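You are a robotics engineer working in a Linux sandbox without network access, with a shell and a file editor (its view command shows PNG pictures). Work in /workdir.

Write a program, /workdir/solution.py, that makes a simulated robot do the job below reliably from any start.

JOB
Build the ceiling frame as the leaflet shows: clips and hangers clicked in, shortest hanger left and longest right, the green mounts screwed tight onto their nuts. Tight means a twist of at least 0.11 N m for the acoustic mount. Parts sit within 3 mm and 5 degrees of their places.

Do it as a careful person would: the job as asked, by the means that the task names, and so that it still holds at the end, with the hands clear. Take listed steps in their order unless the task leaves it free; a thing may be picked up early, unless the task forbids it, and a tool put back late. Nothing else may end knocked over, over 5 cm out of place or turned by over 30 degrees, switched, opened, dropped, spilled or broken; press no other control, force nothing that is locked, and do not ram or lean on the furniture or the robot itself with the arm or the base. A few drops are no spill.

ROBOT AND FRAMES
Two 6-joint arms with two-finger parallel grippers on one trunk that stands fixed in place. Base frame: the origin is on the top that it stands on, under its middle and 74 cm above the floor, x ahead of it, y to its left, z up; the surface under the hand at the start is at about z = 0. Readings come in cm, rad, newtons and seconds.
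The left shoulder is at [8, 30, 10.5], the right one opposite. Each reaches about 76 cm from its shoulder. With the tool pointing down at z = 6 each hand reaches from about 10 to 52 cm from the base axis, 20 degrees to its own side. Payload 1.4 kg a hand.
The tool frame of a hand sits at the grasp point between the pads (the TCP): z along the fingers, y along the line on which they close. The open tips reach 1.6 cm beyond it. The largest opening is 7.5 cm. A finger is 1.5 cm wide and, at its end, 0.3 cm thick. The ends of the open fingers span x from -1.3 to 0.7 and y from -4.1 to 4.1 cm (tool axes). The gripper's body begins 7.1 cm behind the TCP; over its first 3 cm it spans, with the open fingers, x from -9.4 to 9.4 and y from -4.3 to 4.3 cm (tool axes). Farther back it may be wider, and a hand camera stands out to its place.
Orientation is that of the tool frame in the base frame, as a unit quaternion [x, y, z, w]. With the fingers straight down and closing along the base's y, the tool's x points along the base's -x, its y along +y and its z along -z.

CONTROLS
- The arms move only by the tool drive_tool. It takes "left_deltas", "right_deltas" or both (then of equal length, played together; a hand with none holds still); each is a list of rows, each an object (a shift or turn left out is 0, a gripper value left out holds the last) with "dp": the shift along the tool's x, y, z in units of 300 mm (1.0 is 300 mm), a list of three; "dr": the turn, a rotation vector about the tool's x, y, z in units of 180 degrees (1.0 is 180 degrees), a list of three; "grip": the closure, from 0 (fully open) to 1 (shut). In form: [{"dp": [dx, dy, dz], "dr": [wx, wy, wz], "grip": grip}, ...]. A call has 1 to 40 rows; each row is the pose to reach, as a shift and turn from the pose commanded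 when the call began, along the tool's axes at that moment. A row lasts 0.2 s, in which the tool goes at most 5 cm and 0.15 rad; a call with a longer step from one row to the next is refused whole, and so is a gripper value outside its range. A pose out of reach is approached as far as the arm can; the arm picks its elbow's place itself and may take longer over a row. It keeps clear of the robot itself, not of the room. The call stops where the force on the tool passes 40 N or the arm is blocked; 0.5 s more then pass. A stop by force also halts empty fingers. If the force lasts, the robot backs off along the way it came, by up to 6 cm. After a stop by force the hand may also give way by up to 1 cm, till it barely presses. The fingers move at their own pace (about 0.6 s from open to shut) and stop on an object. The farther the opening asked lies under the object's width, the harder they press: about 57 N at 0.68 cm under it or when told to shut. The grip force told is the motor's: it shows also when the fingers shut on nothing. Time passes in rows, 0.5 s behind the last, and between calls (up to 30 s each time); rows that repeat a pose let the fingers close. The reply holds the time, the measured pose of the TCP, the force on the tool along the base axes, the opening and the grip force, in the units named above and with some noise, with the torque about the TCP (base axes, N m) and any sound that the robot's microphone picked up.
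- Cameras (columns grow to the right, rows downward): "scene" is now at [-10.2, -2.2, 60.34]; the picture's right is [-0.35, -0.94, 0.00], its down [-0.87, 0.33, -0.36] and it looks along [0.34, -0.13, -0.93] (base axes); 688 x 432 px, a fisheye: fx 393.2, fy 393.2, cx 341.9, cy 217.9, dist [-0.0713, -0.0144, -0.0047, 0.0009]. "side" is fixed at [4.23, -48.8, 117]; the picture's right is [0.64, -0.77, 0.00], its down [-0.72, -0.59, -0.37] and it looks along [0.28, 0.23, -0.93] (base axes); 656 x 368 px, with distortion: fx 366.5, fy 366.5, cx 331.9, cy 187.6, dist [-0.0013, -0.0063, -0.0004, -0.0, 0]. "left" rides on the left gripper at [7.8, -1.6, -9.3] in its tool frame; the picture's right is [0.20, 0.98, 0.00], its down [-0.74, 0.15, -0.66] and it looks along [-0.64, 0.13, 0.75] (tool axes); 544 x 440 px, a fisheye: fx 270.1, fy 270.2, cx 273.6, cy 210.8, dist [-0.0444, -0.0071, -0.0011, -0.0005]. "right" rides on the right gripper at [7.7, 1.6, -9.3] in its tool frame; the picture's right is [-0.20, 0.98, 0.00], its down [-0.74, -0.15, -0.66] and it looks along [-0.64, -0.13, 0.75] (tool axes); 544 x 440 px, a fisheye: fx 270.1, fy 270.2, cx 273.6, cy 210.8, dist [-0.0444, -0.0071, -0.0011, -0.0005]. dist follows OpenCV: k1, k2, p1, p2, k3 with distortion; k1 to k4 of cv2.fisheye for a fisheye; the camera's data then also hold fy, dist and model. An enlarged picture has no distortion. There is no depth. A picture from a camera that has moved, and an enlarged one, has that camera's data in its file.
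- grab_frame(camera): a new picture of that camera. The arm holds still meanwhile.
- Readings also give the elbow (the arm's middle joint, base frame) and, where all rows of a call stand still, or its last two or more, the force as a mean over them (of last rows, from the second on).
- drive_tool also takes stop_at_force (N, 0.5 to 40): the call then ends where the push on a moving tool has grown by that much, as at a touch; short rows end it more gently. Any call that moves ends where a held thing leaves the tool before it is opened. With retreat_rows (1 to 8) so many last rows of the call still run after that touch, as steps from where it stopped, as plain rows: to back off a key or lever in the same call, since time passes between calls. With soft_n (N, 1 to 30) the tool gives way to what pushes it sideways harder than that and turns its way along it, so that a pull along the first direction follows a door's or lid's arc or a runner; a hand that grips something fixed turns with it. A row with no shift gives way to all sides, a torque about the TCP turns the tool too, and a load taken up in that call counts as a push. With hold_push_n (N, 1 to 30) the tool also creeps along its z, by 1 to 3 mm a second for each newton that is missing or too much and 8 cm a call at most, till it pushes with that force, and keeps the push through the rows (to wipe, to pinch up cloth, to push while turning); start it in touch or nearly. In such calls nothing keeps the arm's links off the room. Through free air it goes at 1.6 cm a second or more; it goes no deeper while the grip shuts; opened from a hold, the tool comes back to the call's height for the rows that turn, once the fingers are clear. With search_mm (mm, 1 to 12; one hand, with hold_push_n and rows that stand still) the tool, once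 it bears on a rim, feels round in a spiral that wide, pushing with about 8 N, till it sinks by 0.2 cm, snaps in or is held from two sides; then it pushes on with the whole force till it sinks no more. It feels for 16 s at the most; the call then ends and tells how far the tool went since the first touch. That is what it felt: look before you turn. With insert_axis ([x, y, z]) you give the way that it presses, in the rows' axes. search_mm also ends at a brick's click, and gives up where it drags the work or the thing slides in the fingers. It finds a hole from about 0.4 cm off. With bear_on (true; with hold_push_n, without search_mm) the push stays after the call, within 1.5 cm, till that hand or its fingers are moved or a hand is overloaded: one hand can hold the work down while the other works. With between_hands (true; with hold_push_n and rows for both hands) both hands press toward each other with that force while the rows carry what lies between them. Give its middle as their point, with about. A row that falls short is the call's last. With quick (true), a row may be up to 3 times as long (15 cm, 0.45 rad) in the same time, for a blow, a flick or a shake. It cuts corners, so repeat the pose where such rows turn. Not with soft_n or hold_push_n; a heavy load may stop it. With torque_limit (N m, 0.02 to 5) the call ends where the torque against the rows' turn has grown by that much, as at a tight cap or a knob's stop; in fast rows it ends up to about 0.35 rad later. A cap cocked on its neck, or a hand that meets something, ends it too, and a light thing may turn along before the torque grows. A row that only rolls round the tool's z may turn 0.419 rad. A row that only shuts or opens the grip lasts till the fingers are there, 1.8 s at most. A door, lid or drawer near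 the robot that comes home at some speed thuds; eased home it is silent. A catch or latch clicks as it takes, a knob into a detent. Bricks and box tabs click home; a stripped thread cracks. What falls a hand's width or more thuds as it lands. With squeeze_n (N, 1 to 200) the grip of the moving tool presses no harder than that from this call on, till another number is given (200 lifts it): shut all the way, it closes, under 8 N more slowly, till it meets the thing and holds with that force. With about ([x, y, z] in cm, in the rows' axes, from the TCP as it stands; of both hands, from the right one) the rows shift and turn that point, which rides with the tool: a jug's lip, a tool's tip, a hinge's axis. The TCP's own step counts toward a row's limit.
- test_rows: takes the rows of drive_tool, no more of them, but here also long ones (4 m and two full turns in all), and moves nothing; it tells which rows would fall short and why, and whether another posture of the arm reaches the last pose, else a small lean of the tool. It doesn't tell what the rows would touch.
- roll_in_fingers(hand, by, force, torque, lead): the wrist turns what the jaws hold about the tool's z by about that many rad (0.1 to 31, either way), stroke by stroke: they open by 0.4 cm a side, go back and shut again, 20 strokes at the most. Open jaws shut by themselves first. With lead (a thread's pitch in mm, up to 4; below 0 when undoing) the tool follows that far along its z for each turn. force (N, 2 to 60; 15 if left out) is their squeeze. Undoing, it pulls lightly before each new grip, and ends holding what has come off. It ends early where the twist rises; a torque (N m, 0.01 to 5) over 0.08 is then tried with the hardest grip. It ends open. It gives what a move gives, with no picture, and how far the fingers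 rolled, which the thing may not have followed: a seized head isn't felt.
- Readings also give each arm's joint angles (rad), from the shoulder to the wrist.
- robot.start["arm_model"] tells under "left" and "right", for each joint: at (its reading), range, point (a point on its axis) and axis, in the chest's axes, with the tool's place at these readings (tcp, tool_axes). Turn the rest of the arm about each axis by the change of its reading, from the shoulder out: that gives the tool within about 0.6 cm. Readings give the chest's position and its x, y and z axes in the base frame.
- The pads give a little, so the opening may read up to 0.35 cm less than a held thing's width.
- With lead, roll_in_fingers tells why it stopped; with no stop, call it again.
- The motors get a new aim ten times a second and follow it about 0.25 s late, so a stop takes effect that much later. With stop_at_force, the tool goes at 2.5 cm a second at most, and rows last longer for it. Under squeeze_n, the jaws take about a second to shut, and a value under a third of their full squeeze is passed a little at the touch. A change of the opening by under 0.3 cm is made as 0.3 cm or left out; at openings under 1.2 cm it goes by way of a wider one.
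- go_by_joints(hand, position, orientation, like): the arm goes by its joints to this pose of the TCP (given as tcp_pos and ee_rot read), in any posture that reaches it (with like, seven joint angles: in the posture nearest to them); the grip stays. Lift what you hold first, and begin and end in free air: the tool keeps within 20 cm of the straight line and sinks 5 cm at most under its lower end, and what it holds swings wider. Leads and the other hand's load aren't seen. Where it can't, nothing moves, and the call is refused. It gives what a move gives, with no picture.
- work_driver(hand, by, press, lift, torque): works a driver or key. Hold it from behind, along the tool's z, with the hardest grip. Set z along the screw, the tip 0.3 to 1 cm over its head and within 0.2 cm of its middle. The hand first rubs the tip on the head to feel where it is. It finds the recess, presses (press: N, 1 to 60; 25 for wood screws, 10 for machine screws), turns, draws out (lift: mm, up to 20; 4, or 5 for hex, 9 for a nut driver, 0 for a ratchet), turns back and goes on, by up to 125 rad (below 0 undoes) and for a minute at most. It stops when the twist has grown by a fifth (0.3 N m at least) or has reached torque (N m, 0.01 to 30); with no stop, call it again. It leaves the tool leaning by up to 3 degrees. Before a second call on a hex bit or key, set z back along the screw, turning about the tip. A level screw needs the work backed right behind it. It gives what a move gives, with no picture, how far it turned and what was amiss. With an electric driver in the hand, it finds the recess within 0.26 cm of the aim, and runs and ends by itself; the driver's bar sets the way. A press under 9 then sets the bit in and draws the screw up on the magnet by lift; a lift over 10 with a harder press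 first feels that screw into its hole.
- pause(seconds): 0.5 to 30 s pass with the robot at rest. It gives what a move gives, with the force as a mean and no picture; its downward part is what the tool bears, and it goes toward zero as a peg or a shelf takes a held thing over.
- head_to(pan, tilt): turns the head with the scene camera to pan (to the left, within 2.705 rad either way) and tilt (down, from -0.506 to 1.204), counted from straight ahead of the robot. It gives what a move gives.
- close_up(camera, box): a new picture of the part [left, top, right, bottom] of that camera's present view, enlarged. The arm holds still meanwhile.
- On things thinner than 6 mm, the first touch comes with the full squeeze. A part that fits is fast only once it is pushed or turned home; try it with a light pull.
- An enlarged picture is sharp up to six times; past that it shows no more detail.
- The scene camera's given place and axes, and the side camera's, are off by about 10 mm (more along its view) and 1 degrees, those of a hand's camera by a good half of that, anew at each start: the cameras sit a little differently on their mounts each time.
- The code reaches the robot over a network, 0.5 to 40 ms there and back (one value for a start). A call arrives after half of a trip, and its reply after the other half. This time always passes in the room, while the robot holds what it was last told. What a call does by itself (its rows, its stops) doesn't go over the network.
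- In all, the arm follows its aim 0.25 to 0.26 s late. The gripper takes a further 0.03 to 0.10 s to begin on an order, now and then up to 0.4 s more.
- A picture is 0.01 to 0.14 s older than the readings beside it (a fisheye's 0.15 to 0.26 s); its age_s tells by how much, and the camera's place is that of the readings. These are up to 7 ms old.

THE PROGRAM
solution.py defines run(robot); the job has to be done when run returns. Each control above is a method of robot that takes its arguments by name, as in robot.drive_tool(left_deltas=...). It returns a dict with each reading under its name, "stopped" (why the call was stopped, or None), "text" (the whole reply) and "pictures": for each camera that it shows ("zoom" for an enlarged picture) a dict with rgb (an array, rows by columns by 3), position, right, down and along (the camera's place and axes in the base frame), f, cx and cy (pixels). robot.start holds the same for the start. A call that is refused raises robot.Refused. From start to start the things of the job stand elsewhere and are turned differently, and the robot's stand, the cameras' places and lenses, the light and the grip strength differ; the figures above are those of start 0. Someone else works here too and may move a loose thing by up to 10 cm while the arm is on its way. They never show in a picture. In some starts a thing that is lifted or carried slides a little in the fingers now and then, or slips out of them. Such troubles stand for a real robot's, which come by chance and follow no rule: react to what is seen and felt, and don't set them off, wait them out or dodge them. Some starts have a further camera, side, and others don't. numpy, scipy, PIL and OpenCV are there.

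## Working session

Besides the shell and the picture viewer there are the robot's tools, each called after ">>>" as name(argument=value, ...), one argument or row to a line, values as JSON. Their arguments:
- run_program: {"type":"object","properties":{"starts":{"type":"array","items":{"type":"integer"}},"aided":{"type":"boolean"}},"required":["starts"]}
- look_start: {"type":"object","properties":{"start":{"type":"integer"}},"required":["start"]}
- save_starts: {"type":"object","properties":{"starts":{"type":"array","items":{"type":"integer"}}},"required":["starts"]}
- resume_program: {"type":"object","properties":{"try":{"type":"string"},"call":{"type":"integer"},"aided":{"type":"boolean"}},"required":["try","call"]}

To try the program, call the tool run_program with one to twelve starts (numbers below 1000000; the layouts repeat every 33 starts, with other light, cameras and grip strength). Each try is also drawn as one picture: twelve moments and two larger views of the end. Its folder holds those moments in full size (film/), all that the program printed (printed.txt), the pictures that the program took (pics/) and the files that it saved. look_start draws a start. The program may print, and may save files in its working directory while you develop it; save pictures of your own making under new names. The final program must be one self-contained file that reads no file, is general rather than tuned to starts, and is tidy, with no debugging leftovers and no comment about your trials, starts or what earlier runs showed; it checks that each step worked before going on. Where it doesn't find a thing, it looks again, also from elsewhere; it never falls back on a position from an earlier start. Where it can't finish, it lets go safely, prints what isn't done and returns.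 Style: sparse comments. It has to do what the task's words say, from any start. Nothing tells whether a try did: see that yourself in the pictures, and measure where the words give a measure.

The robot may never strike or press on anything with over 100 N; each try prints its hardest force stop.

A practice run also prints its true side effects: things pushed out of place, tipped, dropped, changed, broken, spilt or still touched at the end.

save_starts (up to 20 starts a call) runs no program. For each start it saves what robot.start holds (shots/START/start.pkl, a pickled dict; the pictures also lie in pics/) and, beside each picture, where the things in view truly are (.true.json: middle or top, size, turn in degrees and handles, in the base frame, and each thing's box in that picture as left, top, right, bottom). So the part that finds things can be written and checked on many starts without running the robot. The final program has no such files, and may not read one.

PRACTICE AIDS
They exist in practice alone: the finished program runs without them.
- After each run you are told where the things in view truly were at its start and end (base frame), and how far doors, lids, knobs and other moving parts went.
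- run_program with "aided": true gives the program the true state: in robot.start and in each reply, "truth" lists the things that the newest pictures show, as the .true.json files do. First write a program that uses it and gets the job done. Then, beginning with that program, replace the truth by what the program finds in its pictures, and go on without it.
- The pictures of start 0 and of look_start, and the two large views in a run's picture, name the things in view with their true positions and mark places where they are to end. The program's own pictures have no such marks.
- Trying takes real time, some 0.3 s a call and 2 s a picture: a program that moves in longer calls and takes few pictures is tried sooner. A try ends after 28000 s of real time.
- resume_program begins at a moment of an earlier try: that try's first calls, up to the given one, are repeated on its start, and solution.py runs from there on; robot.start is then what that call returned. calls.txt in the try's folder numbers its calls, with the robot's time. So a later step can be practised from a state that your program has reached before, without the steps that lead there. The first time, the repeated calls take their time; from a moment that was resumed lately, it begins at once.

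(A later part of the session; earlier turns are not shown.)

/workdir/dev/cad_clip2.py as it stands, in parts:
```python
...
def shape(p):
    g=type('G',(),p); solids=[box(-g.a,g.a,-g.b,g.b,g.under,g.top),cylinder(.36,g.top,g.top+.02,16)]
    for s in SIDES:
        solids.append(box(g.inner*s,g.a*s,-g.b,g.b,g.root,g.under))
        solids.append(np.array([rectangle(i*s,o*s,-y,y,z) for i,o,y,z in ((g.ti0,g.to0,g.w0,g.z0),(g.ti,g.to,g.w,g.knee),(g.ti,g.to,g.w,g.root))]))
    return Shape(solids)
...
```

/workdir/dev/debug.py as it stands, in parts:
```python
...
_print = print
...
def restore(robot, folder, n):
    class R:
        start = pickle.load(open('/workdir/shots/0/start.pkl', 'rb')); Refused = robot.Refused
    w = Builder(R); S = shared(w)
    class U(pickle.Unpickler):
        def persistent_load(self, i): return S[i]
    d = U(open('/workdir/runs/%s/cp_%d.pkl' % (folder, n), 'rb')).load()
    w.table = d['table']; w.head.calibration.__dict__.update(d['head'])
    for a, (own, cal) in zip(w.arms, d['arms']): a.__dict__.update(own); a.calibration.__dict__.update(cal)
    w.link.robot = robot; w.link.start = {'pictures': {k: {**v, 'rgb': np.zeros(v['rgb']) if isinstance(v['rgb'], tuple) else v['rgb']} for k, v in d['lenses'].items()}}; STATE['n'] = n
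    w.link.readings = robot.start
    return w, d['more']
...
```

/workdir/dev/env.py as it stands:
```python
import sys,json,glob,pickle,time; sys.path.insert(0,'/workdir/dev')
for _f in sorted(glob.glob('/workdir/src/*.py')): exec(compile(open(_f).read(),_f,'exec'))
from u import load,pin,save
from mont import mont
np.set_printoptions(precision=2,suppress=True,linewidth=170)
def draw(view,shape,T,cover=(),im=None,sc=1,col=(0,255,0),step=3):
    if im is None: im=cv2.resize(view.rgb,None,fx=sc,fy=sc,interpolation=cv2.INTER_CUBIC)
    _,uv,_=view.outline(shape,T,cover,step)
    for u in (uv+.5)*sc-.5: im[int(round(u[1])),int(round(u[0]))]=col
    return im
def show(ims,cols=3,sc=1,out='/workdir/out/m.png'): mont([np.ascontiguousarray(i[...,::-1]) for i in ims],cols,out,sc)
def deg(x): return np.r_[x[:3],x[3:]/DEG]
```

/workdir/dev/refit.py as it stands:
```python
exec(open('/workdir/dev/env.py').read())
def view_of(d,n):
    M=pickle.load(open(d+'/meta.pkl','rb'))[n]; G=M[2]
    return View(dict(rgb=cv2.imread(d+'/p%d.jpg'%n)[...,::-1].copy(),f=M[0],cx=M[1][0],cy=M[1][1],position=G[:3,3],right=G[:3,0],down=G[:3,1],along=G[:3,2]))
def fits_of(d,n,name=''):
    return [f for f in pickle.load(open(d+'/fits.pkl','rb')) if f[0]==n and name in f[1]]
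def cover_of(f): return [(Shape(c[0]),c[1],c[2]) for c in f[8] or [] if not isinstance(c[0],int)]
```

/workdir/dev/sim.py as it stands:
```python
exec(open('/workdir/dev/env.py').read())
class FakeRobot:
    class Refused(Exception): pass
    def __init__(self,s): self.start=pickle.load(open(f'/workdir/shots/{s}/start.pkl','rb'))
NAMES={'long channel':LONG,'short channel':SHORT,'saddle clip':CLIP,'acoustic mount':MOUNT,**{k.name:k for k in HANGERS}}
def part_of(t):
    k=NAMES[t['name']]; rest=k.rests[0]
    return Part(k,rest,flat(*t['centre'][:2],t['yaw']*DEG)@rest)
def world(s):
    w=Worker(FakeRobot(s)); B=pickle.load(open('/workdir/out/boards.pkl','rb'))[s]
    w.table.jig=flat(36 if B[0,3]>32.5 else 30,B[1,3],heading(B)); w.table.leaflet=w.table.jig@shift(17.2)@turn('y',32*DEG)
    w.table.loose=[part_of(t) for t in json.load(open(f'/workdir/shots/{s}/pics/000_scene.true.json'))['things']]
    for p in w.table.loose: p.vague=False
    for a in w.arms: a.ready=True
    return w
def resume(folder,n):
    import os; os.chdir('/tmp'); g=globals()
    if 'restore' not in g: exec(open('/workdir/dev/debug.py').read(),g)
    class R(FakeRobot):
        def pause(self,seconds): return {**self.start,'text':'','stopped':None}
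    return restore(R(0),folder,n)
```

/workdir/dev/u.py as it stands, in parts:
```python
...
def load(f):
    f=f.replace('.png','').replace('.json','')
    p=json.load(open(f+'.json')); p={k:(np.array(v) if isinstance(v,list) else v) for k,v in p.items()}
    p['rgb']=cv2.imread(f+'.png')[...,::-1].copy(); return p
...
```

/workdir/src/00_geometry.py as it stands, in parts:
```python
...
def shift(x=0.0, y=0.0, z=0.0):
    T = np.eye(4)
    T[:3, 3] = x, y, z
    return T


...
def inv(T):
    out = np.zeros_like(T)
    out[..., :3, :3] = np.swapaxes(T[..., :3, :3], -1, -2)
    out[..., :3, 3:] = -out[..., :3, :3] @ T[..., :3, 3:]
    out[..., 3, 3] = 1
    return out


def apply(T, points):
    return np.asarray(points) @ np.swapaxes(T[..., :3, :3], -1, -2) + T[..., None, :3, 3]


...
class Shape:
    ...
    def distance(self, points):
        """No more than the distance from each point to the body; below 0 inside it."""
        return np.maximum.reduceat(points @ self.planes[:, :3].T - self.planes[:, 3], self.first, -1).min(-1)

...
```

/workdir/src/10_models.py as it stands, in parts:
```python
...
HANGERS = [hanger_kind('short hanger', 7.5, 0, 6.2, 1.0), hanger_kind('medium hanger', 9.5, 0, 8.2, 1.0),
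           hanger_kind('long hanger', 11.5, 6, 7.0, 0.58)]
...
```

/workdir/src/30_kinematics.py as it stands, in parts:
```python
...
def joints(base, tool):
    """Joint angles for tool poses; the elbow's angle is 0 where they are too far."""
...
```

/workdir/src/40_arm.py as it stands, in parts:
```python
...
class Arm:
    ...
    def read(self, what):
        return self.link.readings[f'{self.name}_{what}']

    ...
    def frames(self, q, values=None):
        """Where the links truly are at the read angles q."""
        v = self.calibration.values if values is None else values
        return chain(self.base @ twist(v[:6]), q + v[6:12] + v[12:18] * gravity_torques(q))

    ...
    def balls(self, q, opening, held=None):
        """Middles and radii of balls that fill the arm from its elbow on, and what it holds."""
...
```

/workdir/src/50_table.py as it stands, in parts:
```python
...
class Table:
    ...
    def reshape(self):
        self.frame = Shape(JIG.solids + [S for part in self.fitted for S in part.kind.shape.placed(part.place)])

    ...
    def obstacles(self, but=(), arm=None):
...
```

```bash
cd /workdir && cat dev/lg.sh; cat dev/drops.py; cat dev/t_obj.py; cat exp/drop.py; ls runs | tail -26 | tr '\n' ' '; grep -c "long channel does not go in" runs/04[2-5]*/log.txt | grep -v ':0' | tr '\n' ' '
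```

```text
#!/bin/bash
# lg.sh run from to [grep -v pattern] [width]
awk -v a=$2 -v b=$3 '$1>=a && $1<=b' /workdir/runs/$1/log.txt | grep -v "${4:- fit [lrs]}" | sed 's/ M \[[^]]*\]//; s/[a-z]* hand out of reach, approached as far as the arm can/OOR/; s/  */ /g' | cut -c1-${5:-170}
exec(open('/workdir/dev/sim.py').read())
import os
def unpack(p):
    G=p['given']; v=View(dict(rgb=p['rgb'],f=p['f'],cx=p['centre'][0],cy=p['centre'][1],position=G[:3,3],right=G[:3,0],down=G[:3,1],along=G[:3,2]))
    l=Look.__new__(Look); l.view=v; l.camera=p['camera']; l.cov=p['cov']; l.riders=[(Shape(r[0]),r[1],r[2]) for r in p['riders']]; return l
def samples(*pats):
    out=[]
    for pat in pats: out+=sorted(glob.glob('/workdir/runs/%s/drop_*.pkl'%pat),key=lambda f:(f.split('/')[3],int(f.split('_')[-1][:-4])))
    return out
KIND={k.name:k for k in [LONG,SHORT,CLIP,MOUNT]+HANGERS}
def sample(f,world=True):
    d=pickle.load(open(f,'rb')); n=int(f.split('_')[-1][:-4]); d['tag']='%s:%d'%(f.split('/')[3].replace('_start','/'),n)
    for k in ('before','after','looks'): d[k]=[unpack(p) for p in d[k]]
    d['kind']=KIND[d['kind']]
    if world: d['w']=resume(f.split('/')[3],n)[0]
    return d
exec(open('/workdir/dev/drops.py').read()); exec(open('/workdir/dev/refit.py').read().split('\n',1)[1])
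ims=[]
for folder,cp,P,first in (('045_start52',1209,(24.9,-55.2,1.7),1200),('045_start32',388,(40.5,-31.5,1.5),380)):
    w=resume(folder,cp)[0]; d='/workdir/runs/'+folder; M=pickle.load(open(d+'/meta.pkl','rb')); table=w.table
    ns=[n for n,(f,c,G) in M.items() if n>first and f<420 and G[2,3]<55][:9]
    for n in ns:
        v=view_of(d,n); arm=min(w.arms,key=lambda a:-a.side*v.given[1,3])
        riders=[(finger_shape(7.5), inv(arm.eye()), 0.08),(Shape([box(-9.4, 1, -6, 6, -9, -6.3)]), inv(arm.eye()), 0)]
        look=Look(v,arm.calibration,joints(arm.base,v.given@inv(arm.mount)),riders)
        stand=Shape([apply(T,box(lo[0]-2,hi[0]+2,lo[1]-2,hi[1]+2,lo[2],hi[2])) for T,lo,hi,_ in STAND])
        free=cv2.erode(v.beside(look.cover(table.bodies()+[(stand,np.eye(4))])).astype('u1'),np.ones((9,9)))
        e=np.clip(np.linalg.norm(np.dstack(slopes(v.log)),axis=2)-.15,0,.3)*free
        size=2*v.f/35; e=cv2.GaussianBlur(e.astype('f4'),(0,0),size)
        vv,u=np.nonzero((e>=cv2.dilate(e,np.ones((2*int(size)+9,)*2)))&(e>.002)); sp=np.c_[v.on_plane(look.camera,np.c_[u,vv],1.5),np.full(len(u),1.5)]
        ok=table.on_top(sp,2); o=[i for i in np.argsort(-e[vv,u]) if ok[i]][:4]
        _print(n,[(round(float(e[vv[i],u[i]]),3),'HIT' if np.linalg.norm(sp[i]-P)<3.5 else sp[i,:2].round().tolist()) for i in o])
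        im=v.rgb.copy()
        for i in o: cv2.circle(im,(int(u[i]),int(vv[i])),int(size),(255,0,0),2)
        ims.append(cv2.resize(im,(260,260),interpolation=cv2.INTER_AREA))
show(ims,6)
# practice only: lets a held part fall over the jig, to exercise the recovery
import os as _os
DROP = {'rng': np.random.default_rng(int(time.time() * 1e6 + _os.getpid()) % 1000000), 'done': {}}
CHANCE = {'long channel': 0.3, 'clip': 0.3, 'short hanger': 0.45, 'mount': 0.4}
MOST = {'long channel': 1, 'clip': 1, 'short hanger': 1, 'mount': 2}
_drive = Arm.drive
def drive(self, poses, opening=None, origin=None, **options):
    if self.held and opening is None and origin is None and not options and sys._getframe(1).f_code.co_name == 'follow':
        name = self.held.kind.family[0].name
        at = apply(inv(DROP['w'].table.jig), poses[:40, :3, 3])
        over = np.flatnonzero((np.abs(at[:, :2]) < (15, 19)).all(1))
        if len(over) and DROP['done'].get(name, 0) < MOST[name] and DROP['rng'].random() < CHANCE[name]:
            DROP['done'][name] = DROP['done'].get(name, 0) + 1
            _drive(self, poses[:DROP['rng'].choice(over) + 1])
            print('INJECTED', self.held.kind.name, apply(inv(DROP['w'].table.jig), [self.tool()[:3, 3]])[0].round(0))
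            held, self.held = self.held, None
            self.grip(7.5); self.link('pause', seconds=1.0); self.held = held
            return _drive(self, np.array([self.read_tool()] * 2), 0)
    return _drive(self, poses, opening, origin, **options)
Arm.drive = drive
def _run(robot):
    builder = DROP['w'] = Builder(robot)
    attempt(builder.build)
    undone = [kind.name for kind, _ in builder.table.undone()]
    print('Not done: ' + ', '.join(undone) if undone else 'The ceiling frame is built.')
042_start43 042_start48 042_start49 042_start50 042_start53 042_start54 042_start55 042_start57 042_start58 042_start74 042_start79 043_start55 044_start18 044_start23 045_start27 045_start28 045_start30 045_start32 045_start33 045_start35 045_start36 045_start45 045_start52 045_start56 045_start64 045_start77 runs/042_start58/log.txt:2 runs/045_start27/log.txt:2 runs/045_start28/log.txt:2 runs/045_start32/log.txt:4 runs/045_start33/log.txt:4 runs/045_start35/log.txt:4 runs/045_start56/log.txt:4 
```

```bash
cd /workdir && for f in runs/04[2-5]*/log.txt; do awk -v F=$(basename $(dirname $f)) '/HOP/{k=$4" "$5; arm=$6} /SEATED/{ if (k ~ /channel/) print F, $1, k, arm, $4,$5,$6,$7,$8}' $f; done | tr -d '[]' | awk '{z=$NF; if (z>0.45) print "BAD", $0; else {n[$3]++}} END{for (k in n) print k, n[k]}' | head -50
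```

```text
BAD 042_start58 198 long channel right -0.01 0.97 0.52  
BAD 042_start58 269 short channel left  0.9 -0.13 0.5 
BAD 045_start27 141 long channel right -0.06 0.51 0.49  
BAD 045_start28 221 long channel left -0.01 0.75 0.92  
BAD 045_start30 288 short channel left 0.26 0.15 1.1  
BAD 045_start32 151 long channel right -0.01 -0.45 0.57  
BAD 045_start32 198 long channel right 0.26 0.05 0.68  
BAD 045_start33 239 long channel right 0.1 0.84 0.59  
BAD 045_start33 258 long channel right -0.03 0.16 0.6  
BAD 045_start35 179 long channel left  0.04 -0.21 0.48 
BAD 045_start35 191 long channel left 0.02 0.74 1.02  
BAD 045_start56 137 long channel right 0.2 0.36 0.95  
BAD 045_start56 151 long channel right 0.12 0.6 0.54  
short 78
long 52
```

```bash
cd /workdir && for s in "045_start32 140 166" "045_start56 128 165" "045_start33 228 272"; do echo == $s; dev/lg.sh $s ' fit [lrs]\|pause' 150; done
```

```text
== 045_start32 140 166
 140 202.6 . drive r 2 [28.72 -8.3 5.1 ] F [ 1. 1.2 -0.8] w 4.64 54.8 
 141 203.5 . drive r 2 [28.69 -8.27 5.1 ] F [ 0. 0.1 -1.4] w 4.64 54.7 
 142 203.5 LINEUP [-0.01 0.16 1.61] [-0.06 0.09 -0.12]
 143 205.1 . drive r 2 [28.72 -8.34 5.08] F [ 0.4 1.2 -0.9] w 4.64 55.0 
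 144 206.0 . drive r 2 [28.68 -8.47 5.05] F [ 0.1 1.4 -0.7] w 4.64 55.0 
 145 206.0 LINEUP [-0.1 0.18 1.55] [-0.07 0.1 0.02]
 146 210.6 . drive r 17 [28.71 -9.05 4.37] F [0.6 1.9 1.5] w 4.64 55.0 
 147 211.5 . drive r 2 [28.73 -9.09 4.11] F [0.1 1.4 1.6] w 4.64 55.0 
 148 212.4 . drive r 2 [28.74 -9.1 4.06] F [1.3 1.9 3.9] w 4.64 54.9 
 149 213.4 . drive r 2 [28.74 -9.1 4.05] F [0.3 2.6 5.7] w 4.64 54.4 
 150 214.3 . drive r 2 [28.73 -9.1 4.04] F [1.6 2.4 9.1] w 4.64 54.9 
 151 215.3 . drive r 2 [28.74 -9.11 4.07] F [0.3 0.5 1.5] w 4.64 54.9 
 151 215.3 SEATED [-0.01 -0.45 0.57]
 152 216.8 . drive r 5 [28.88 -8.98 7.29] F [ 1.1 1.1 -1. ] w 4.64 54.7 
 152 216.8 ! trouble in fit the long channel does not go in
 152 216.8 PRINT Setback: the long channel does not go in
 153 217.9 HOP long channel right [ 32.4 -30.6 0.9] lean 0 to [41.2 -8. 3.5] lean 0 w 4.7 PLACE cost 2.8
 154 219.7 . drive r 5 [43.21 -8.2 6.5 ] F [3.8 2.6 0. ] w 4.64 54.7 
 156 221.4 . drive r 3 [43.14 -8.43 5.14] F [ 0.3 0.3 -0.8] w 4.64 54.8 
 157 222.3 . drive r 2 [43.13 -8.35 4.99] F [ 0.7 1. -0.1] w 4.64 55.1 
 158 222.3 LINEUP [-0.06 -0.06 1.47] [0.28 0.5 0.34]
 159 226.9 . drive r 17 [43.15 -8.18 3.83] F [-5. -3.6 -2.2] w 4.64 55.3 
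 160 227.9 . drive r 2 [43.16 -8.08 3.8 ] F [0.2 0.4 0. ] w 4.64 55.0 
 161 228.8 . drive r 2 [43.24 -8.18 3.69] F [0.2 3.5 2.6] w 4.64 54.7 
 162 229.7 . drive r 2 [43.22 -8.16 3.54] F [0.2 0.1 1.2] w 4.64 55.2 
 163 230.7 . drive r 2 [43.21 -8.16 3.52] F [1.3 1.5 2.4] w 4.64 54.8 
 164 231.6 . drive r 2 [43.17 -8.17 3.59] F [-2.8 -0.6 -1.8] w 4.64 54.6 
 164 231.6 SEATED [0.02 0.1 0.06]
 165 232.8 . drive r 2 [43.18 -8.18 3.59] F [-0.5 0.1 0. ] w 5.63 0.1 
 166 234.8 . drive r 7 [43.23 -8.31 8.73] F [ 0.3 1.4 -0.2] w 5.63 0.1 
== 045_start56 128 165
 128 182.1 . drive r 2 [ 28.81 -18.58 4.93] F [ 0.6 0.7 -2. ] w 4.65 58.4 
 129 183.0 . drive r 2 [ 28.86 -18.57 5.06] F [ 2. 2.1 -0.1] w 4.65 57.6 
 130 183.9 . drive r 2 [ 28.71 -18.67 5.02] F [ 1.1 1.6 -0.1] w 4.65 57.9 
 131 184.8 . drive r 2 [ 28.68 -18.66 5.02] F [-0.6 -1.1 -1.3] w 4.65 57.7 
 132 184.8 LINEUP [-0.08 -0.04 1.61] [-0.01 -0.09 -0.1 ]
 133 189.3 . drive r 17 [ 28.95 -18.24 4.35] F [-1.5 -1.8 2.4] w 4.65 57.8 
 134 190.2 . drive r 2 [ 28.97 -18.24 4.34] F [-2.4 -1.4 4.9] w 4.65 57.5 
 135 191.1 . drive r 2 [ 28.96 -18.23 4.32] F [-0.9 0.1 7.4] w 4.65 57.7 
 136 192.0 . drive r 2 [ 28.97 -18.23 4.31] F [-2.1 -0.8 10.2] w 4.65 58.3 
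 137 192.9 . drive r 2 [ 28.96 -18.26 4.35] F [-3.8 -1.1 1.8] w 4.65 58.0 
 137 192.9 SEATED [0.2 0.36 0.95]
 138 194.5 . drive r 5 [ 28.89 -18.49 7.32] F [ 1. 0.6 -1.6] w 4.65 58.5 
 138 194.5 ! trouble in fit the long channel does not go in
 138 194.5 PRINT Setback: the long channel does not go in
 139 195.5 HOP long channel right [ 30.9 -40.3 0.9] lean 0 to [ 41.8 -18.3 3.5] lean 0 w 4.7 PLACE cost 2.7
 140 197.2 . drive r 5 [ 43.11 -18.67 6.48] F [-4.6 -2.1 -2.3] w 4.65 58.4 
 142 199.1 . drive r 4 [ 43.21 -18.52 5.19] F [-0.5 -0.3 -1.6] w 4.65 57.7 
 143 200.0 . drive r 2 [ 43.02 -18.47 4.9 ] F [ 1. -0.1 -1. ] w 4.65 57.7 
 144 200.9 . drive r 2 [ 43.06 -18.46 4.87] F [-1.6 -0.7 -0.6] w 4.65 57.3 
 145 201.8 . drive r 2 [ 43.12 -18.35 4.93] F [-1.7 -0.2 -0.8] w 4.65 58.2 
 146 201.8 LINEUP [ 0.06 -0.02 1.61] [ 0.23 -0.09 -0.08]
 147 206.3 . drive r 17 [ 43.22 -17.72 3.91] F [2.7 2.4 2.5] w 4.65 58.1 
 148 207.2 . drive r 2 [ 43.21 -17.7 3.87] F [1.4 2.6 2.8] w 4.65 58.2 
 149 208.1 . drive r 2 [ 43.22 -17.7 3.86] F [1.6 3.2 4.9] w 4.65 57.2 
 150 209.0 . drive r 2 [ 43.21 -17.69 3.82] F [3.7 3.1 6.3] w 4.65 57.7 
 151 209.9 . drive r 2 [ 43.19 -17.71 3.86] F [2. 1.2 0.4] w 4.65 57.9 
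 151 209.9 SEATED [0.12 0.6 0.54]
 152 211.4 . drive r 5 [ 43.07 -18. 7.01] F [-1.2 -0.6 -1.4] w 4.65 57.7 
 152 211.4 ! trouble in fit the long channel does not go in
 152 211.4 PRINT Setback: the long channel does not go in
 153 212.4 HOP long channel right [ 30.9 -40.3 0.9] lean 0 to [ 41.8 -16.5 3.5] lean 0 w 4.7 PLACE cost 3.0
 154 214.8 . drive r 7 [ 40.3 -18.99 9.99] F [ 1. 1.3 -1.1] w 4.65 58.2 
 154 214.8 PRINT INJECTED long channel [ 4. -2. 10.]
 155 215.9 . drive r 2 [ 40.27 -19. 10.15] F [1.1 0.5 0.8] w 7.5 0.0 
 157 218.7 . drive r 2 [ 40.27 -19.06 10.27] F [ 0.3 -0.1 0.4] w 0.0 40.9 
 157 218.7 ! trouble in fit the long channel is gone
 157 218.7 PRINT Setback: the long channel is gone
 158 219.7 > survey long channel
 158 219.7 > search_by_change long channel
 159 223.3 . drive r 15 [ 18.68 -49.55 13.41] F [-0.6 0.6 -1. ] w 0.0 40.6 
 161 224.3 CHANGES [([37.0, -20.0, 4.0], 0.031)]
 165 230.5 . drive r 21 [ 25.81 -31.58 20.79] F [ 1.8 -2.3 2.1] w 7.5 0.0 
== 045_start33 228 272
 228 363.2 . drive r 15 [ 43.19 -17.74 6.28] F [-4.5 -2. -3.1] w 4.64 57.3 
 230 365.1 . drive r 4 [ 43.49 -17.61 4.96] F [-0.5 -0.4 -0.3] w 4.64 57.1 
 231 366.0 . drive r 2 [ 43.25 -17.69 4.56] F [ 0.8 0.3 -1.3] w 4.64 56.7 
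 232 367.0 . drive r 2 [ 43.23 -17.68 4.66] F [ 0. 0. -1.3] w 4.64 56.7 
 233 367.9 . drive r 2 [ 43.31 -17.59 4.78] F [ 0.4 1. -0.8] w 4.64 56.5 
 234 367.9 LINEUP [0.02 0.13 1.41] [-0.19 0.09 0.54]
 235 372.5 . drive r 17 [ 43.4 -16.85 4.04] F [2.3 3.1 0.4] w 4.64 56.9 
 236 373.4 . drive r 2 [ 43.4 -16.84 4. ] F [0.9 2.8 0.6] w 4.64 56.7 
 237 374.4 . drive r 2 [ 43.41 -16.87 3.93] F [2.2 4.4 3.3] w 4.64 57.3 
 238 375.3 . drive r 2 [ 43.41 -16.87 3.91] F [2. 4. 4.3] w 4.64 56.6 
 239 376.3 . drive r 2 [ 43.38 -16.88 3.95] F [1.2 1.8 0.6] w 4.64 56.8 
 239 376.3 SEATED [0.1 0.84 0.59]
 240 378.0 . drive r 6 [ 43.22 -17.43 7.56] F [-4.2 -1.1 -2.4] w 4.64 57.3 
 240 378.0 ! trouble in fit the long channel does not go in
 240 378.0 PRINT Setback: the long channel does not go in
 241 379.1 HOP long channel right [ 36.3 -41.1 0.9] lean 0 to [ 44.2 -17.8 3.5] lean 0 w 4.7 PLACE cost 2.8
 242 385.6 . drive r 28 [ 43.32 -15.92 6.38] F [ 2.1 0.3 -0.6] w 4.64 56.9 
 244 387.6 . drive r 4 [ 43.18 -16.41 4.75] F [ 0.8 -0.5 -0.1] w 4.64 57.0 
 245 388.5 . drive r 2 [ 43.09 -16.25 4.71] F [ 0.2 -0.1 -1.1] w 4.64 56.6 
 246 389.4 . drive r 2 [ 43.06 -16.1 4.58] F [ 1.1 -0.1 -1.5] w 4.64 56.7 
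 247 390.4 . drive r 2 [ 43. -15.99 4.62] F [-0.6 -0.3 -0.4] w 4.64 57.1 
 248 390.4 LINEUP [-0.15 -0.16 1.28] [-0.3 0.89 -0.44]
 249 392.0 . drive r 2 [ 43.18 -15.83 4.76] F [ 1.3 -0.3 -2.5] w 4.64 56.5 
 250 392.9 . drive r 2 [ 43.13 -15.83 4.88] F [ 0. -0.2 -0.9] w 4.64 56.9 
 251 392.9 LINEUP [0. 0.03 1.52] [ 0.11 -0.07 -0.1 ]
 252 397.5 . drive r 17 [ 43.13 -15.67 4.33] F [2.3 0.5 0.9] w 4.64 57.2 
 253 398.5 . drive r 2 [ 43.12 -15.67 4.24] F [ 1.4 -0.1 1. ] w 4.64 56.5 
 254 399.4 . drive r 2 [ 43.09 -15.68 4.08] F [ 0.2 -0.6 1.2] w 4.64 57.1 
 255 400.4 . drive r 2 [ 43.11 -15.66 3.98] F [3.7 1.2 4.5] w 4.64 57.6 
 256 401.3 . drive r 2 [ 43.11 -15.68 3.95] F [ 0.7 -0.4 4.7] w 4.64 56.7 
 257 402.2 . drive r 2 [ 43.11 -15.69 3.93] F [ 2.4 -0.3 7. ] w 4.64 57.0 
 258 403.2 . drive r 2 [ 43.09 -15.69 3.96] F [0.3 0.4 1.5] w 4.64 56.9 
 258 403.2 SEATED [-0.03 0.16 0.6 ]
 259 404.7 . drive r 5 [ 43.05 -15.76 6.9 ] F [-0.2 0.2 -1.7] w 4.64 57.2 
 259 404.7 ! trouble in fit the long channel does not go in
 259 404.7 PRINT Setback: the long channel does not go in
 260 405.7 HOP long channel right [ 36.3 -41.1 0.9] lean 0 to [ 44.2 -19.6 3.5] lean 0 w 4.7 PLACE cost 4.7
 261 412.6 . drive r 29 [ 43.39 -17.64 6.62] F [ 3.2 0.6 -0.2] w 4.64 56.5 
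 263 414.4 . drive r 3 [ 43.41 -17.67 5.49] F [0.3 0.3 0.4] w 4.64 56.6 
 264 415.3 . drive r 2 [ 43.17 -17.71 5.18] F [-0.4 -0.2 -1.1] w 4.64 56.4 
 265 416.2 . drive r 2 [ 43.23 -17.64 5.27] F [-2.3 -0.6 -1.3] w 4.64 56.8 
 266 416.2 LINEUP [-0.12 0.18 1.43] [0.11 0.12 0.37]
 267 417.7 . drive r 2 [ 43.32 -17.79 5.37] F [-1.5 0.5 -0.8] w 4.64 56.6 
 268 417.7 LINEUP [0.02 0.05 1.53] [ 0.13 -0.01 0.12]
 269 422.3 . drive r 17 [ 43.39 -17.78 4.38] F [1.2 1.6 0.9] w 4.64 56.2 
 270 423.2 . drive r 2 [ 43.38 -17.82 4.3 ] F [1.3 1.6 0.3] w 4.64 56.7 
 271 424.1 . drive r 2 [ 43.39 -17.82 4.28] F [1.7 1.4 1.3] w 4.64 56.4 
 272 425.1 . drive r 2 [ 43.4 -17.89 3.89] F [0.3 1.8 2.5] w 4.64 56.7 
```

```bash
cd /workdir && grep -n "INJECT\|EXAM\|HOP.*mount\|Setback\|stopped" runs/045_start27/log.txt | awk -F: '{ $1=""; print}' | awk '$1>700' | cut -c1-170 | head -50
```

```text
  776 1120.7  . drive l 22  [43.83 22.87  7.23] F [-2.7  0.3 -0.5] M [-0.01 -0.01 -0.01] w 0.0 45.6 stopped in row 6 (left hand)  the held thing left the tool; the comman
  776 1120.7 PRINT Setback  the medium hanger is gone
  787 1137.5 EXAM medium hanger around [ 9. 45.  2.] score 0.54 at [10.6 43.   1. ] tilt 90 [([10.0, 43.0, 1.0], 90)]
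  823 1191.8 PRINT INJECTED medium hanger [-14.  17.  14.]
  826 1196.0 PRINT Setback  the medium hanger is gone
  837 1208.2 EXAM medium hanger around [-10.  23.   2.] score 0.57 at [-9.4 25.8  1.1] tilt 90 [([-10.0, 26.0, 1.0], 90)]
  949 1378.3 HOP mount right [48.4  3.9  1.5] lean 32 to [ 36.  -28.2  16.9] lean 32 w 3.8 PLACE cost 4.1
  961 1395.3 HOP mount right [48.5  4.   1.5] lean 32 to [ 36.  -28.2  16.9] lean 32 w 3.8 PLACE cost 3.6
  984 1442.2 HOP mount right [ 36.5 -28.1  15. ] lean 16 to [ 36.3 -17.6  15. ] lean 16 w 3.8 PLACE cost 3.3
  994 1455.0 HOP mount right [ 36.5 -28.1  15.1] lean 16 to [ 36.3 -17.6  15. ] lean 16 w 3.8 PLACE cost 3.0
  995 1456.0 PRINT INJECTED mount [ 0. -3. 19.]
  998 1460.0 PRINT Setback  the mount is gone
 1009 1471.1 EXAM mount around [-1. -5.  4.] score 0.36 at [ 0.1 -5.5  3. ] tilt 81 [([-0.0, -5.0, 3.0], 81)]
 1010 1482.5 HOP mount right [ 36.6 -23.    3. ] lean 9 to [ 36.6 -22.9   4.4] lean 9 w 2.9 rough spot cost 1.4
 1042 1536.4 EXAM mount around [-19.  11.   2.] score 0.34 at [-18.6  10.7   1.9] tilt 80 [([-19.0, 11.0, 2.0], 81)]
 1050 1553.3 EXAM mount around [-18.  11.   1.] score 0.12 at [-18.8  10.5   1.7] tilt 83 [([-19.0, 11.0, 2.0], 81)]
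 1058 1568.2 EXAM mount around [-0.  1.  4.] score 0.06 at [4.9 4.7 6.1] tilt 111 []
 1059 1578.4 HOP mount left [56.8 19.   1.5] lean 24 to [31.8  9.   3.5] lean 24 w 3.8 spot cost 6.4
 1071 1595.6 HOP mount left [56.7 19.   1.5] lean 24 to [31.8 10.1  3.5] lean 24 w 3.8 spot cost 6.1
 1084 1610.4 HOP mount right [32.1 10.1  1.5] lean 16 to [ 36.2 -28.1  17. ] lean 16 w 3.8 PLACE cost 3.3
 1095 1627.3 HOP mount right [32.  10.   1.5] lean 16 to [ 36.2 -28.1  17. ] lean 16 w 3.8 PLACE cost 3.0
 1096 1629.9 PRINT INJECTED mount [ 2. -7. 21.]
 1099 1634.3 PRINT Setback  the mount is gone
 1110 1649.4 EXAM mount around [-3. -5.  4.] score 0.38 at [-2.9 -5.2  3. ] tilt 81 []
 1111 1660.2 HOP mount right [ 33.6 -22.7   3. ] lean 35 to [ 32.5 -22.7   4.3] lean 35 w 2.9 rough spot cost 3.0
 1117 1672.8 PRINT Setback  the right hand has met something
 1118 1673.9 HOP mount right [ 34.3 -23.    2.8] lean 29 to [ 34.9 -22.2   3.9] lean 29 w 3.8 rough spot cost 4.4
 1126 1693.0 PRINT Setback  the right hand has met something
 1127 1694.0 HOP mount right [ 33.6 -22.7   2.9] lean 47 to [ 33.  -22.8   4.3] lean 47 w 2.9 rough spot cost 3.5
 1134 1710.7 PRINT Setback  the right hand has met something
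 1135 1711.7 HOP mount right [ 34.  -22.9   2.9] lean 5 to [ 33.6 -22.9   4.3] lean 5 w 2.9 rough spot cost 3.1
 1140 1726.4 PRINT Setback  the right hand has met something
 1141 1727.4 HOP mount right [ 33.9 -22.9   2.6] lean 15 to [ 34.  -22.9   4.1] lean 15 w 2.9 rough spot cost 4.1
 1147 1741.5 PRINT Setback  the right hand has met something
 1148 1742.5 HOP mount right [ 33.7 -22.8   2.7] lean 6 to [ 33.1 -22.7   3. ] lean 6 w 2.9 rough spot cost 5.5
 1152 1753.3  . drive r 5  [ 32.75 -21.61   6.22] F [ 3.5 -1.   1.5] M [0.1  0.05 0.06] w 4.0 0.1 stops so far  1, the hardest at 52 N | stopped in row 5 (right hand)  th
 1152 1753.3 PRINT Setback  the right hand has met something
 1153 1754.4 HOP mount right [ 33.8 -22.9   2.9] lean 29 to [ 32.8 -22.8   4.5] lean 29 w 2.9 rough spot cost 3.8
 1159 1768.5 PRINT Setback  the right hand has met something
 1160 1769.5 HOP mount right [ 34.6 -23.1   2.7] lean 28 to [ 34.  -23.4   3.9] lean 28 w 2.9 rough spot cost 3.2
 1170 1789.3 PRINT Setback  the right hand has met something
 1171 1790.3 HOP mount right [ 33.9 -22.9   2.9] lean 22 to [ 34.2 -22.1   4.4] lean 22 w 3.8 rough spot cost 4.2
 1175 1801.6 HOP mount right [ 35.2 -22.9   2.8] lean 38 to [ 34.6 -23.4   3.8] lean 38 w 2.9 rough spot cost 3.6
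 1179 1811.3 PRINT Setback  the mount is gone
 1191 1826.7 EXAM mount around [-1. -5.  4.] score 0.33 at [-1.1 -5.3  3.1] tilt 81 []
 1199 1850.3 EXAM mount around [-1. -5.  3.] score 0.32 at [-1.1 -5.4  3.1] tilt 81 []
 1207 1869.7 EXAM mount around [ 5. -0.  4.] score 0.13 at [4.7 3.5 5. ] tilt 72 []
 1215 1895.8 EXAM mount around [ -2. -14.   4.] score 0.07 at [ -2.4 -11.2   6.7] tilt 86 []
 1216 1907.8 HOP mount right [ 35.3 -22.8   3.1] lean 37 to [ 34.9 -23.2   3.9] lean 37 w 2.9 rough spot cost 1.8
 1222 1925.4 PRINT Setback  the right hand has met something
```

```bash
cd /workdir && dev/lg.sh 045_start27 1010 1034 'xxx' 175; dev/lg.sh 045_start27 1111 1153 'xxx' 150 | grep -v "> pick\|trouble in"
```

```text
1010 1482.5 HOP mount right [ 36.6 -23. 3. ] lean 9 to [ 36.6 -22.9 4.4] lean 9 w 2.9 rough spot cost 1.4
1010 1482.5 > pick right mount 
1011 1491.6 . drive r 17 [ 36.77 -22.13 8.39] F [-0.5 -0.1 -0.5] w 4.0 0.0 
1012 1491.6 fit right pic 1012 mount s 0.44 0.44 n 223 p 42 sur 1.5 [ 0.62 0.09 0.07 -0.6 -0.1 0.64]
1012 1491.6 fit right pic 1012 mount s 0.46 0.46 n 217 p 46 sur 0.6 [ 0.5 0.22 0.07 -0.49 -0.28 2.25]
1013 1493.9 . drive r 6 [ 35.89 -22.32 5.38] F [ 0.8 -0.7 -0.2] w 4.0 0.1 
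1014 1493.9 fit right pic 1014 mount s 0.45 0.45 n 281 p 57 sur 0.7 [-0.1 0.03 -0.01 -0.26 0.59 -1.75]
1014 1493.9 fit right pic 1014 mount s 0.45 0.45 n 282 p 56 sur 0.1 [-0.09 0.02 -0.02 -0.35 0.59 -0.58]
1015 1495.9 . drive r 4 [ 36.06 -22.36 3.93] F [-0.7 -0.8 1.2] w 4.0 0.0 
1016 1497.0 . drive r 2 {'squeeze_n': 200} [ 36.01 -22.45 3.91] F [0. 0.9 0.8] w 2.86 60.4 
1017 1498.5 . drive r 5 [ 36.08 -22.46 7.25] F [ 0.1 0.5 -0.7] w 2.85 59.6 
1018 1499.6 > put_down right 
1019 1508.3 . drive r 25 [17.74 -7.11 6.76] F [1.3 0.3 0. ] w 2.85 60.0 
1020 1509.5 . drive r 3 [17.33 -6.94 4.09] F [0.4 0. 0.6] w 2.85 59.6 
1021 1510.6 . drive r 3 [17.42 -6.95 3.56] F [-0.1 0.4 -0.1] w 2.85 60.2 
1022 1511.5 . drive r 2 [17.41 -6.95 3.3 ] F [0.4 0.1 0. ] w 2.85 59.9 
1023 1512.5 . drive r 2 [17.43 -6.83 3.04] F [ 0.1 -0.3 -0.6] w 2.85 60.0 
1024 1513.4 . drive r 2 [17.45 -6.82 2.72] F [0.1 0. 0.3] w 2.85 59.8 
1025 1514.4 . drive r 2 [17.4 -6.9 2.54] F [1. 0.7 1.6] w 2.85 59.7 
1026 1515.3 . drive r 2 [17.44 -6.92 2.53] F [-0.9 0. 4.5] w 2.85 60.2 
1027 1516.2 . drive r 2 [17.44 -6.92 2.51] F [-0.7 0.3 6.5] w 2.85 59.9 
1028 1517.2 . drive r 2 [17.44 -6.91 2.49] F [-0.9 0.1 8.8] w 2.85 60.2 
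1029 1518.1 . drive r 2 [17.49 -6.91 2.53] F [-0.3 0.2 0.9] w 2.85 60.4 
1029 1518.1 DOWN True [-0. 0.06 -0.5 ]
1030 1519.3 . drive r 2 [17.49 -6.94 2.42] F [0.5 0.6 0.5] w 5.06 0.1 
1031 1521.0 . drive r 6 [17.45 -7.19 6.96] F [ 0.6 0.8 -0.1] w 5.06 0.0 
1032 1522.0 > survey mount
1032 1522.0 > search_by_change mount
1033 1528.3 . drive r 27 [ 18.64 -49.48 13.58] F [-1. 1.8 0.3] w 5.06 0.1 
1111 1660.2 HOP mount right [ 33.6 -22.7 3. ] lean 35 to [ 32.5 -22.7 4.3] lean 35 w 2.9 rough spot cost 3.0
1112 1667.4 . drive r 7 [ 29.87 -21.66 7.29] F [3.2 1. 1.9] w 4.0 0.0 
1113 1667.4 fit right pic 1113 mount s 0.54 0.54 n 152 p 44 sur 2.1 [ 0.1 -0.87 -0.08 -1.05 0.51 -0.42]
1113 1667.4 fit right pic 1113 mount s 0.56 0.56 n 152 p 47 sur 0.8 [ 0.1 -0.85 -0.08 -0.86 0.59 -1.75]
1114 1669.4 . drive r 5 [ 31.67 -22.1 5.3 ] F [ 0.5 -0.4 -0.1] w 4.0 0.1 
1115 1669.4 fit right pic 1115 mount s 0.49 0.49 n 192 p 47 sur 0.5 [-0.04 0.06 -0.01 1.11 -0.2 0.51]
1115 1669.4 fit right pic 1115 mount s 0.50 0.50 n 184 p 47 sur 0.5 [-0.04 0.03 -0. 0.81 -0.43 -3.62]
1116 1671.3 . drive r 4 [ 32.36 -22.28 4.4 ] F [-13.7 2.7 7.9] w 3.98 0.0 
1117 1672.8 . drive r 5 [ 32.68 -22.01 4.68] F [-9.2 1.4 0.8] w 4.02 0.3 
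1117 1672.8 PRINT Setback: the right hand has met something
1118 1673.9 HOP mount right [ 34.3 -23. 2.8] lean 29 to [ 34.9 -22.2 3.9] lean 29 w 3.8 rough spot cost 4.4
1119 1680.8 . drive r 6 [ 33.22 -21.68 10.31] F [-0.2 -0.7 -0.5] w 4.0 0.0 
1120 1685.7 . drive r 18 [ 35.3 -23.12 7.68] F [-1.6 0.5 0.3] w 5.41 0.1 
1121 1685.7 fit right pic 1121 mount s 0.48 0.48 n 191 p 44 sur 1.9 [ 0.15 0.76 -0.07 -0.29 0.82 1.57]
1121 1685.7 fit right pic 1121 mount s 0.49 0.49 n 181 p 43 sur 0.8 [ 0.15 0.76 -0.06 -0.34 0.77 -3.02]
1122 1687.8 . drive r 5 [ 34.32 -22.29 5.7 ] F [ 0.8 -0.3 1. ] w 5.41 0.0 
1123 1687.8 fit right pic 1123 mount s 0.48 0.48 n 231 p 52 sur 0.8 [-0.16 0.09 0.17 -0.09 0.09 1.51]
1123 1687.8 fit right pic 1123 mount s 0.47 0.47 n 237 p 53 sur 0.5 [-0.16 0.09 0.16 -0.09 0.12 3.1 ]
1124 1690.0 . drive r 5 [ 33.99 -21.63 4.76] F [ 2.2 -2.5 5.5] w 5.41 0.0 
1125 1691.2 . drive r 3 [ 33.87 -21.77 4.62] F [ 0.9 -3.4 9.1] w 5.41 0.1 
1126 1693.0 . drive r 6 [ 33.7 -21.58 4.83] F [ 2.8 -3.2 1.2] w 5.41 0.0 
1126 1693.0 PRINT Setback: the right hand has met something
1127 1694.0 HOP mount right [ 33.6 -22.7 2.9] lean 47 to [ 33. -22.8 4.3] lean 47 w 2.9 rough spot cost 3.5
1128 1701.0 . drive r 6 [ 33.3 -21.67 8.64] F [ 0.9 0.3 -0.2] w 5.41 0.0 OOR: row 5 (row 5: joint 4 at its end (1 is at the shoulder); short by 0.7 cm
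1129 1705.3 . drive r 19 [ 29.77 -21.44 6.73] F [-0.1 -0.5 0.8] w 4.0 0.1 
1130 1705.3 fit right pic 1130 mount s 0.52 0.52 n 114 p 30 sur 1.3 [-0.11 0.21 0.09 -2.78 1.58 -0.02]
1130 1705.3 fit right pic 1130 mount s 0.48 0.48 n 113 p 26 sur 0.8 [-0.18 -0.55 0.05 -2.39 2.35 2.63]
1131 1707.1 . drive r 4 [ 31.01 -21.79 5.45] F [0. 0.1 1.3] w 4.0 0.1 
1132 1707.1 fit right pic 1132 mount s 0.48 0.48 n 140 p 32 sur 1.7 [-0.04 -0.65 -0.13 -0.63 0.5 -1.98]
1132 1707.1 fit right pic 1132 mount s 0.53 0.53 n 153 p 42 sur 0.9 [-0.05 -0.7 -0.19 1.14 0.53 -4.68]
1133 1709.2 . drive r 5 [ 32.94 -22.13 4.19] F [-5.4 -0.4 7.3] w 3.95 0.0 
1134 1710.7 . drive r 5 [ 35.27 -21.52 6.82] F [ 0. 0.9 -0.2] w 4.0 0.0 
1134 1710.7 PRINT Setback: the right hand has met something
1135 1711.7 HOP mount right [ 34. -22.9 2.9] lean 5 to [ 33.6 -22.9 4.3] lean 5 w 2.9 rough spot cost 3.1
1136 1718.6 . drive r 6 [ 32.98 -21.3 10.41] F [-0.6 0.1 -0.8] w 4.0 0.1 
1137 1721.2 . drive r 10 [ 32.75 -22.05 9.02] F [-3.5 0. 3.5] w 3.98 0.1 
1138 1721.2 fit right pic 1138 mount s 0.46 0.46 n 226 p 48 sur 2.4 [ 0.31 -0.02 -0.06 -5.44 -2.16 2.54]
1138 1721.2 fit right pic 1138 mount s 0.49 0.49 n 234 p 57 sur 0.9 [ 0.34 -0.05 -0.07 -5.33 -2.45 -3.02]
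1139 1723.5 . drive r 6 [ 33.07 -22.18 8.53] F [-6.1 5.8 20.4] w 3.95 0.1 
1140 1726.4 . drive r 12 [ 34.89 -21.47 8.7 ] F [-0.3 1.5 0.9] w 4.0 0.2 
1140 1726.4 PRINT Setback: the right hand has met something
1141 1727.4 HOP mount right [ 33.9 -22.9 2.6] lean 15 to [ 34. -22.9 4.1] lean 15 w 2.9 rough spot cost 4.1
1142 1734.4 . drive r 6 [ 34.02 -21.9 13.07] F [ 0.7 0.9 -0.9] w 4.0 0.1 
1143 1735.9 . drive r 4 [ 32.62 -21.85 8.13] F [-2.2 -1. -0.9] w 4.0 0.2 
1144 1735.9 fit right pic 1144 mount s 0.53 0.53 n 218 p 61 sur 1.0 [-0.13 0.24 0.11 -0.08 0.98 1.47]
1144 1735.9 fit right pic 1144 mount s 0.53 0.53 n 220 p 61 sur 0.4 [-0.12 0.23 0.11 -0.09 0.99 2.47]
1145 1738.0 . drive r 5 [ 32.77 -21.84 6.91] F [-5. -1.6 6.5] w 3.97 0.0 
1146 1739.1 . drive r 3 [ 32.75 -21.8 6.88] F [-6.5 -2.6 14.2] w 3.97 0.0 
1147 1741.5 . drive r 9 [ 32.88 -21.87 7. ] F [-2.9 -1.4 2.8] w 3.98 0.1 
1147 1741.5 PRINT Setback: the right hand has met something
1148 1742.5 HOP mount right [ 33.7 -22.8 2.7] lean 6 to [ 33.1 -22.7 3. ] lean 6 w 2.9 rough spot cost 5.5
1149 1749.6 . drive r 6 [ 33.51 -21.38 10.69] F [-0.7 -0.7 -1. ] w 4.0 0.0 
1150 1751.0 . drive r 4 [ 32.46 -22.08 7.66] F [0.3 2.1 5.8] w 3.98 0.0 
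1151 1751.0 fit right pic 1151 mount s 0.50 0.50 n 256 p 65 sur 1.5 [-0.12 -0.11 -0.05 -0.03 -0.71 3.97]
1151 1751.0 fit right pic 1151 mount s 0.46 0.46 n 244 p 52 sur 0.9 [ 0.14 -0.4 -0.08 -0.36 -0.59 5.74]
1152 1753.3 . drive r 5 [ 32.75 -21.61 6.22] F [ 3.5 -1. 1.5] w 4.0 0.1 stops so far: 1, the hardest at 52 N | stopped in row 5 (right hand): the forc
1152 1753.3 PRINT Setback: the right hand has met something
1153 1754.4 HOP mount right [ 33.8 -22.9 2.9] lean 29 to [ 32.8 -22.8 4.5] lean 29 w 2.9 rough spot cost 3.8
```

```bash
cd /workdir && cat dev/refit.py | head -40; python3 - <<'E'
import cv2,numpy as np
ims=[cv2.resize(cv2.imread('/workdir/runs/045_start27/p%d.jpg'%n),(400,400),interpolation=cv2.INTER_AREA) for n in (1113,1115,1123,1138,1144,1151)]
cv2.imwrite('/tmp/a.png',np.vstack([np.hstack(ims[:3]),np.hstack(ims[3:])]))
E
```

```text
exec(open('/workdir/dev/env.py').read())
def view_of(d,n):
    M=pickle.load(open(d+'/meta.pkl','rb'))[n]; G=M[2]
    return View(dict(rgb=cv2.imread(d+'/p%d.jpg'%n)[...,::-1].copy(),f=M[0],cx=M[1][0],cy=M[1][1],position=G[:3,3],right=G[:3,0],down=G[:3,1],along=G[:3,2]))
def fits_of(d,n,name=''):
    return [f for f in pickle.load(open(d+'/fits.pkl','rb')) if f[0]==n and name in f[1]]
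def cover_of(f): return [(Shape(c[0]),c[1],c[2]) for c in f[8] or [] if not isinstance(c[0],int)]
```

View /tmp/a.png

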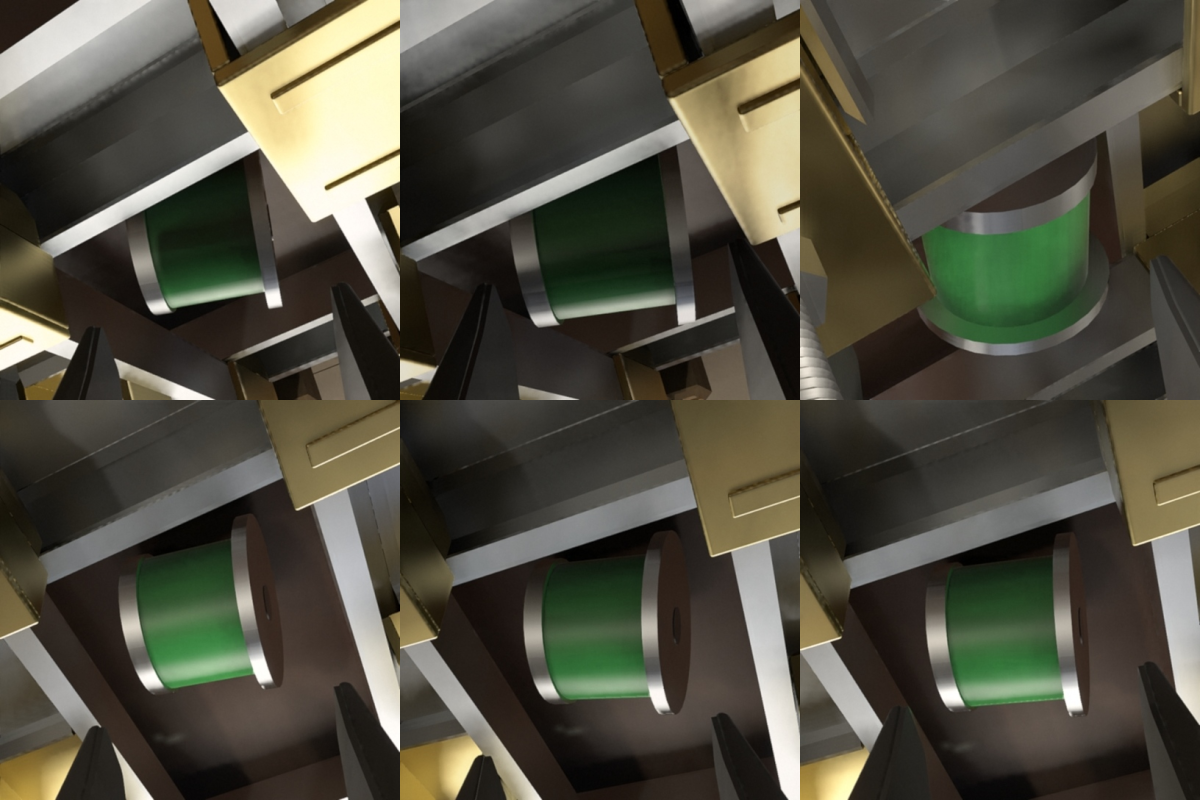

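```bash
cd /workdir && python3 - <<'E'
import re
s=open('dev/debug.py').read()
s=s.replace("    w.table = d['table']; w.head","    w.table = d['table']; w.table.reshape(); w.head")
open('dev/debug.py','w').write(s)
E
cat > /tmp/t.py <<'E'
exec(open('/workdir/dev/sim.py').read())
M=pickle.load(open('/workdir/runs/045_start27/meta.pkl','rb'))
w=resume('045_start27',1135)[0]; arm=w.arms[1]
for n,dz in ((1115,1.1),(1123,1.0),(1132,1.6),(1138,.5),(1144,1.2),(1151,0.3)):
    q=joints(arm.base,M[n][2]@inv(arm.mount)); T=arm.frames(q)[-1]@shift(z=dz)
    tips=[apply(inv(T)@p.pose,[(0,0,p.kind.shape.high[2])])[0].round(1).tolist() for p in w.table.fitted if p.kind in HANGERS]
    op=5.4 if n==1123 else 4
    m,r=arm.balls(q,op); m=m+T[:3,2]*dz; d=w.table.obstacles(but=w.table.loose).distance(m)-r; i=d.argmin()
    _print(n,tips,'closest ball',i,apply(inv(T),m[i:i+1]).round(1),r[i],d[i].round(2),'jig',apply(inv(w.table.jig),m[i:i+1]).round(1))
E
python3 /tmp/t.py; ls start0/pics shots/0/pics
```

```text
1115 [[-2.1, 16.8, -2.9], [-6.0, 7.0, -4.2], [-10.0, -2.8, -5.6]] closest ball 33 [[-8.3 -3.  -5.8]] 1.0 -0.06 jig [[ -1.4 -10.2  13.7]]
1123 [[-16.5, 1.7, 0.6], [-7.6, 1.5, -5.3], [1.4, 1.3, -11.2]] closest ball 41 [[  3.5   0.8 -12.5]] 1.6 0.42 jig [[  0.4 -13.   14.8]]
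1132 [[-3.3, 16.6, -2.1], [-7.1, 6.6, -2.8], [-11.0, -3.3, -3.5]] closest ball 10 [[0.4 2.3 0.4]] 0.27 0.11 jig [[-3.4 -2.7  4.5]]
1138 [[0.1, 16.0, -1.3], [-2.4, 5.9, -3.5], [-4.8, -4.3, -5.6]] closest ball 29 [[-3.2 -3.  -5. ]] 1.0 0.35 jig [[-1.2 -8.9 13.9]]
1144 [[-1.6, 15.4, -4.9], [-3.5, 4.9, -5.2], [-5.4, -5.6, -5.6]] closest ball 28 [[-3.2  3.  -5. ]] 1.0 0.33 jig [[-0.6 -1.8 12.5]]
1151 [[-1.9, 16.1, -2.2], [-3.4, 5.7, -4.4], [-5.0, -4.6, -6.6]] closest ball 29 [[-3.2 -3.  -5. ]] 1.0 0.59 jig [[-1.3 -8.6 12.8]]
shots/0/pics:
000_left.json
000_left.png
000_left.true.json
000_right.json
000_right.png
000_right.true.json
000_scene.json
000_scene.png
000_scene.true.json
000_side.json
000_side.png
000_side.true.json

start0/pics:
000_left.json
000_left.png
000_right.json
000_right.png
000_scene.json
000_scene.png
000_side.json
000_side.png
```

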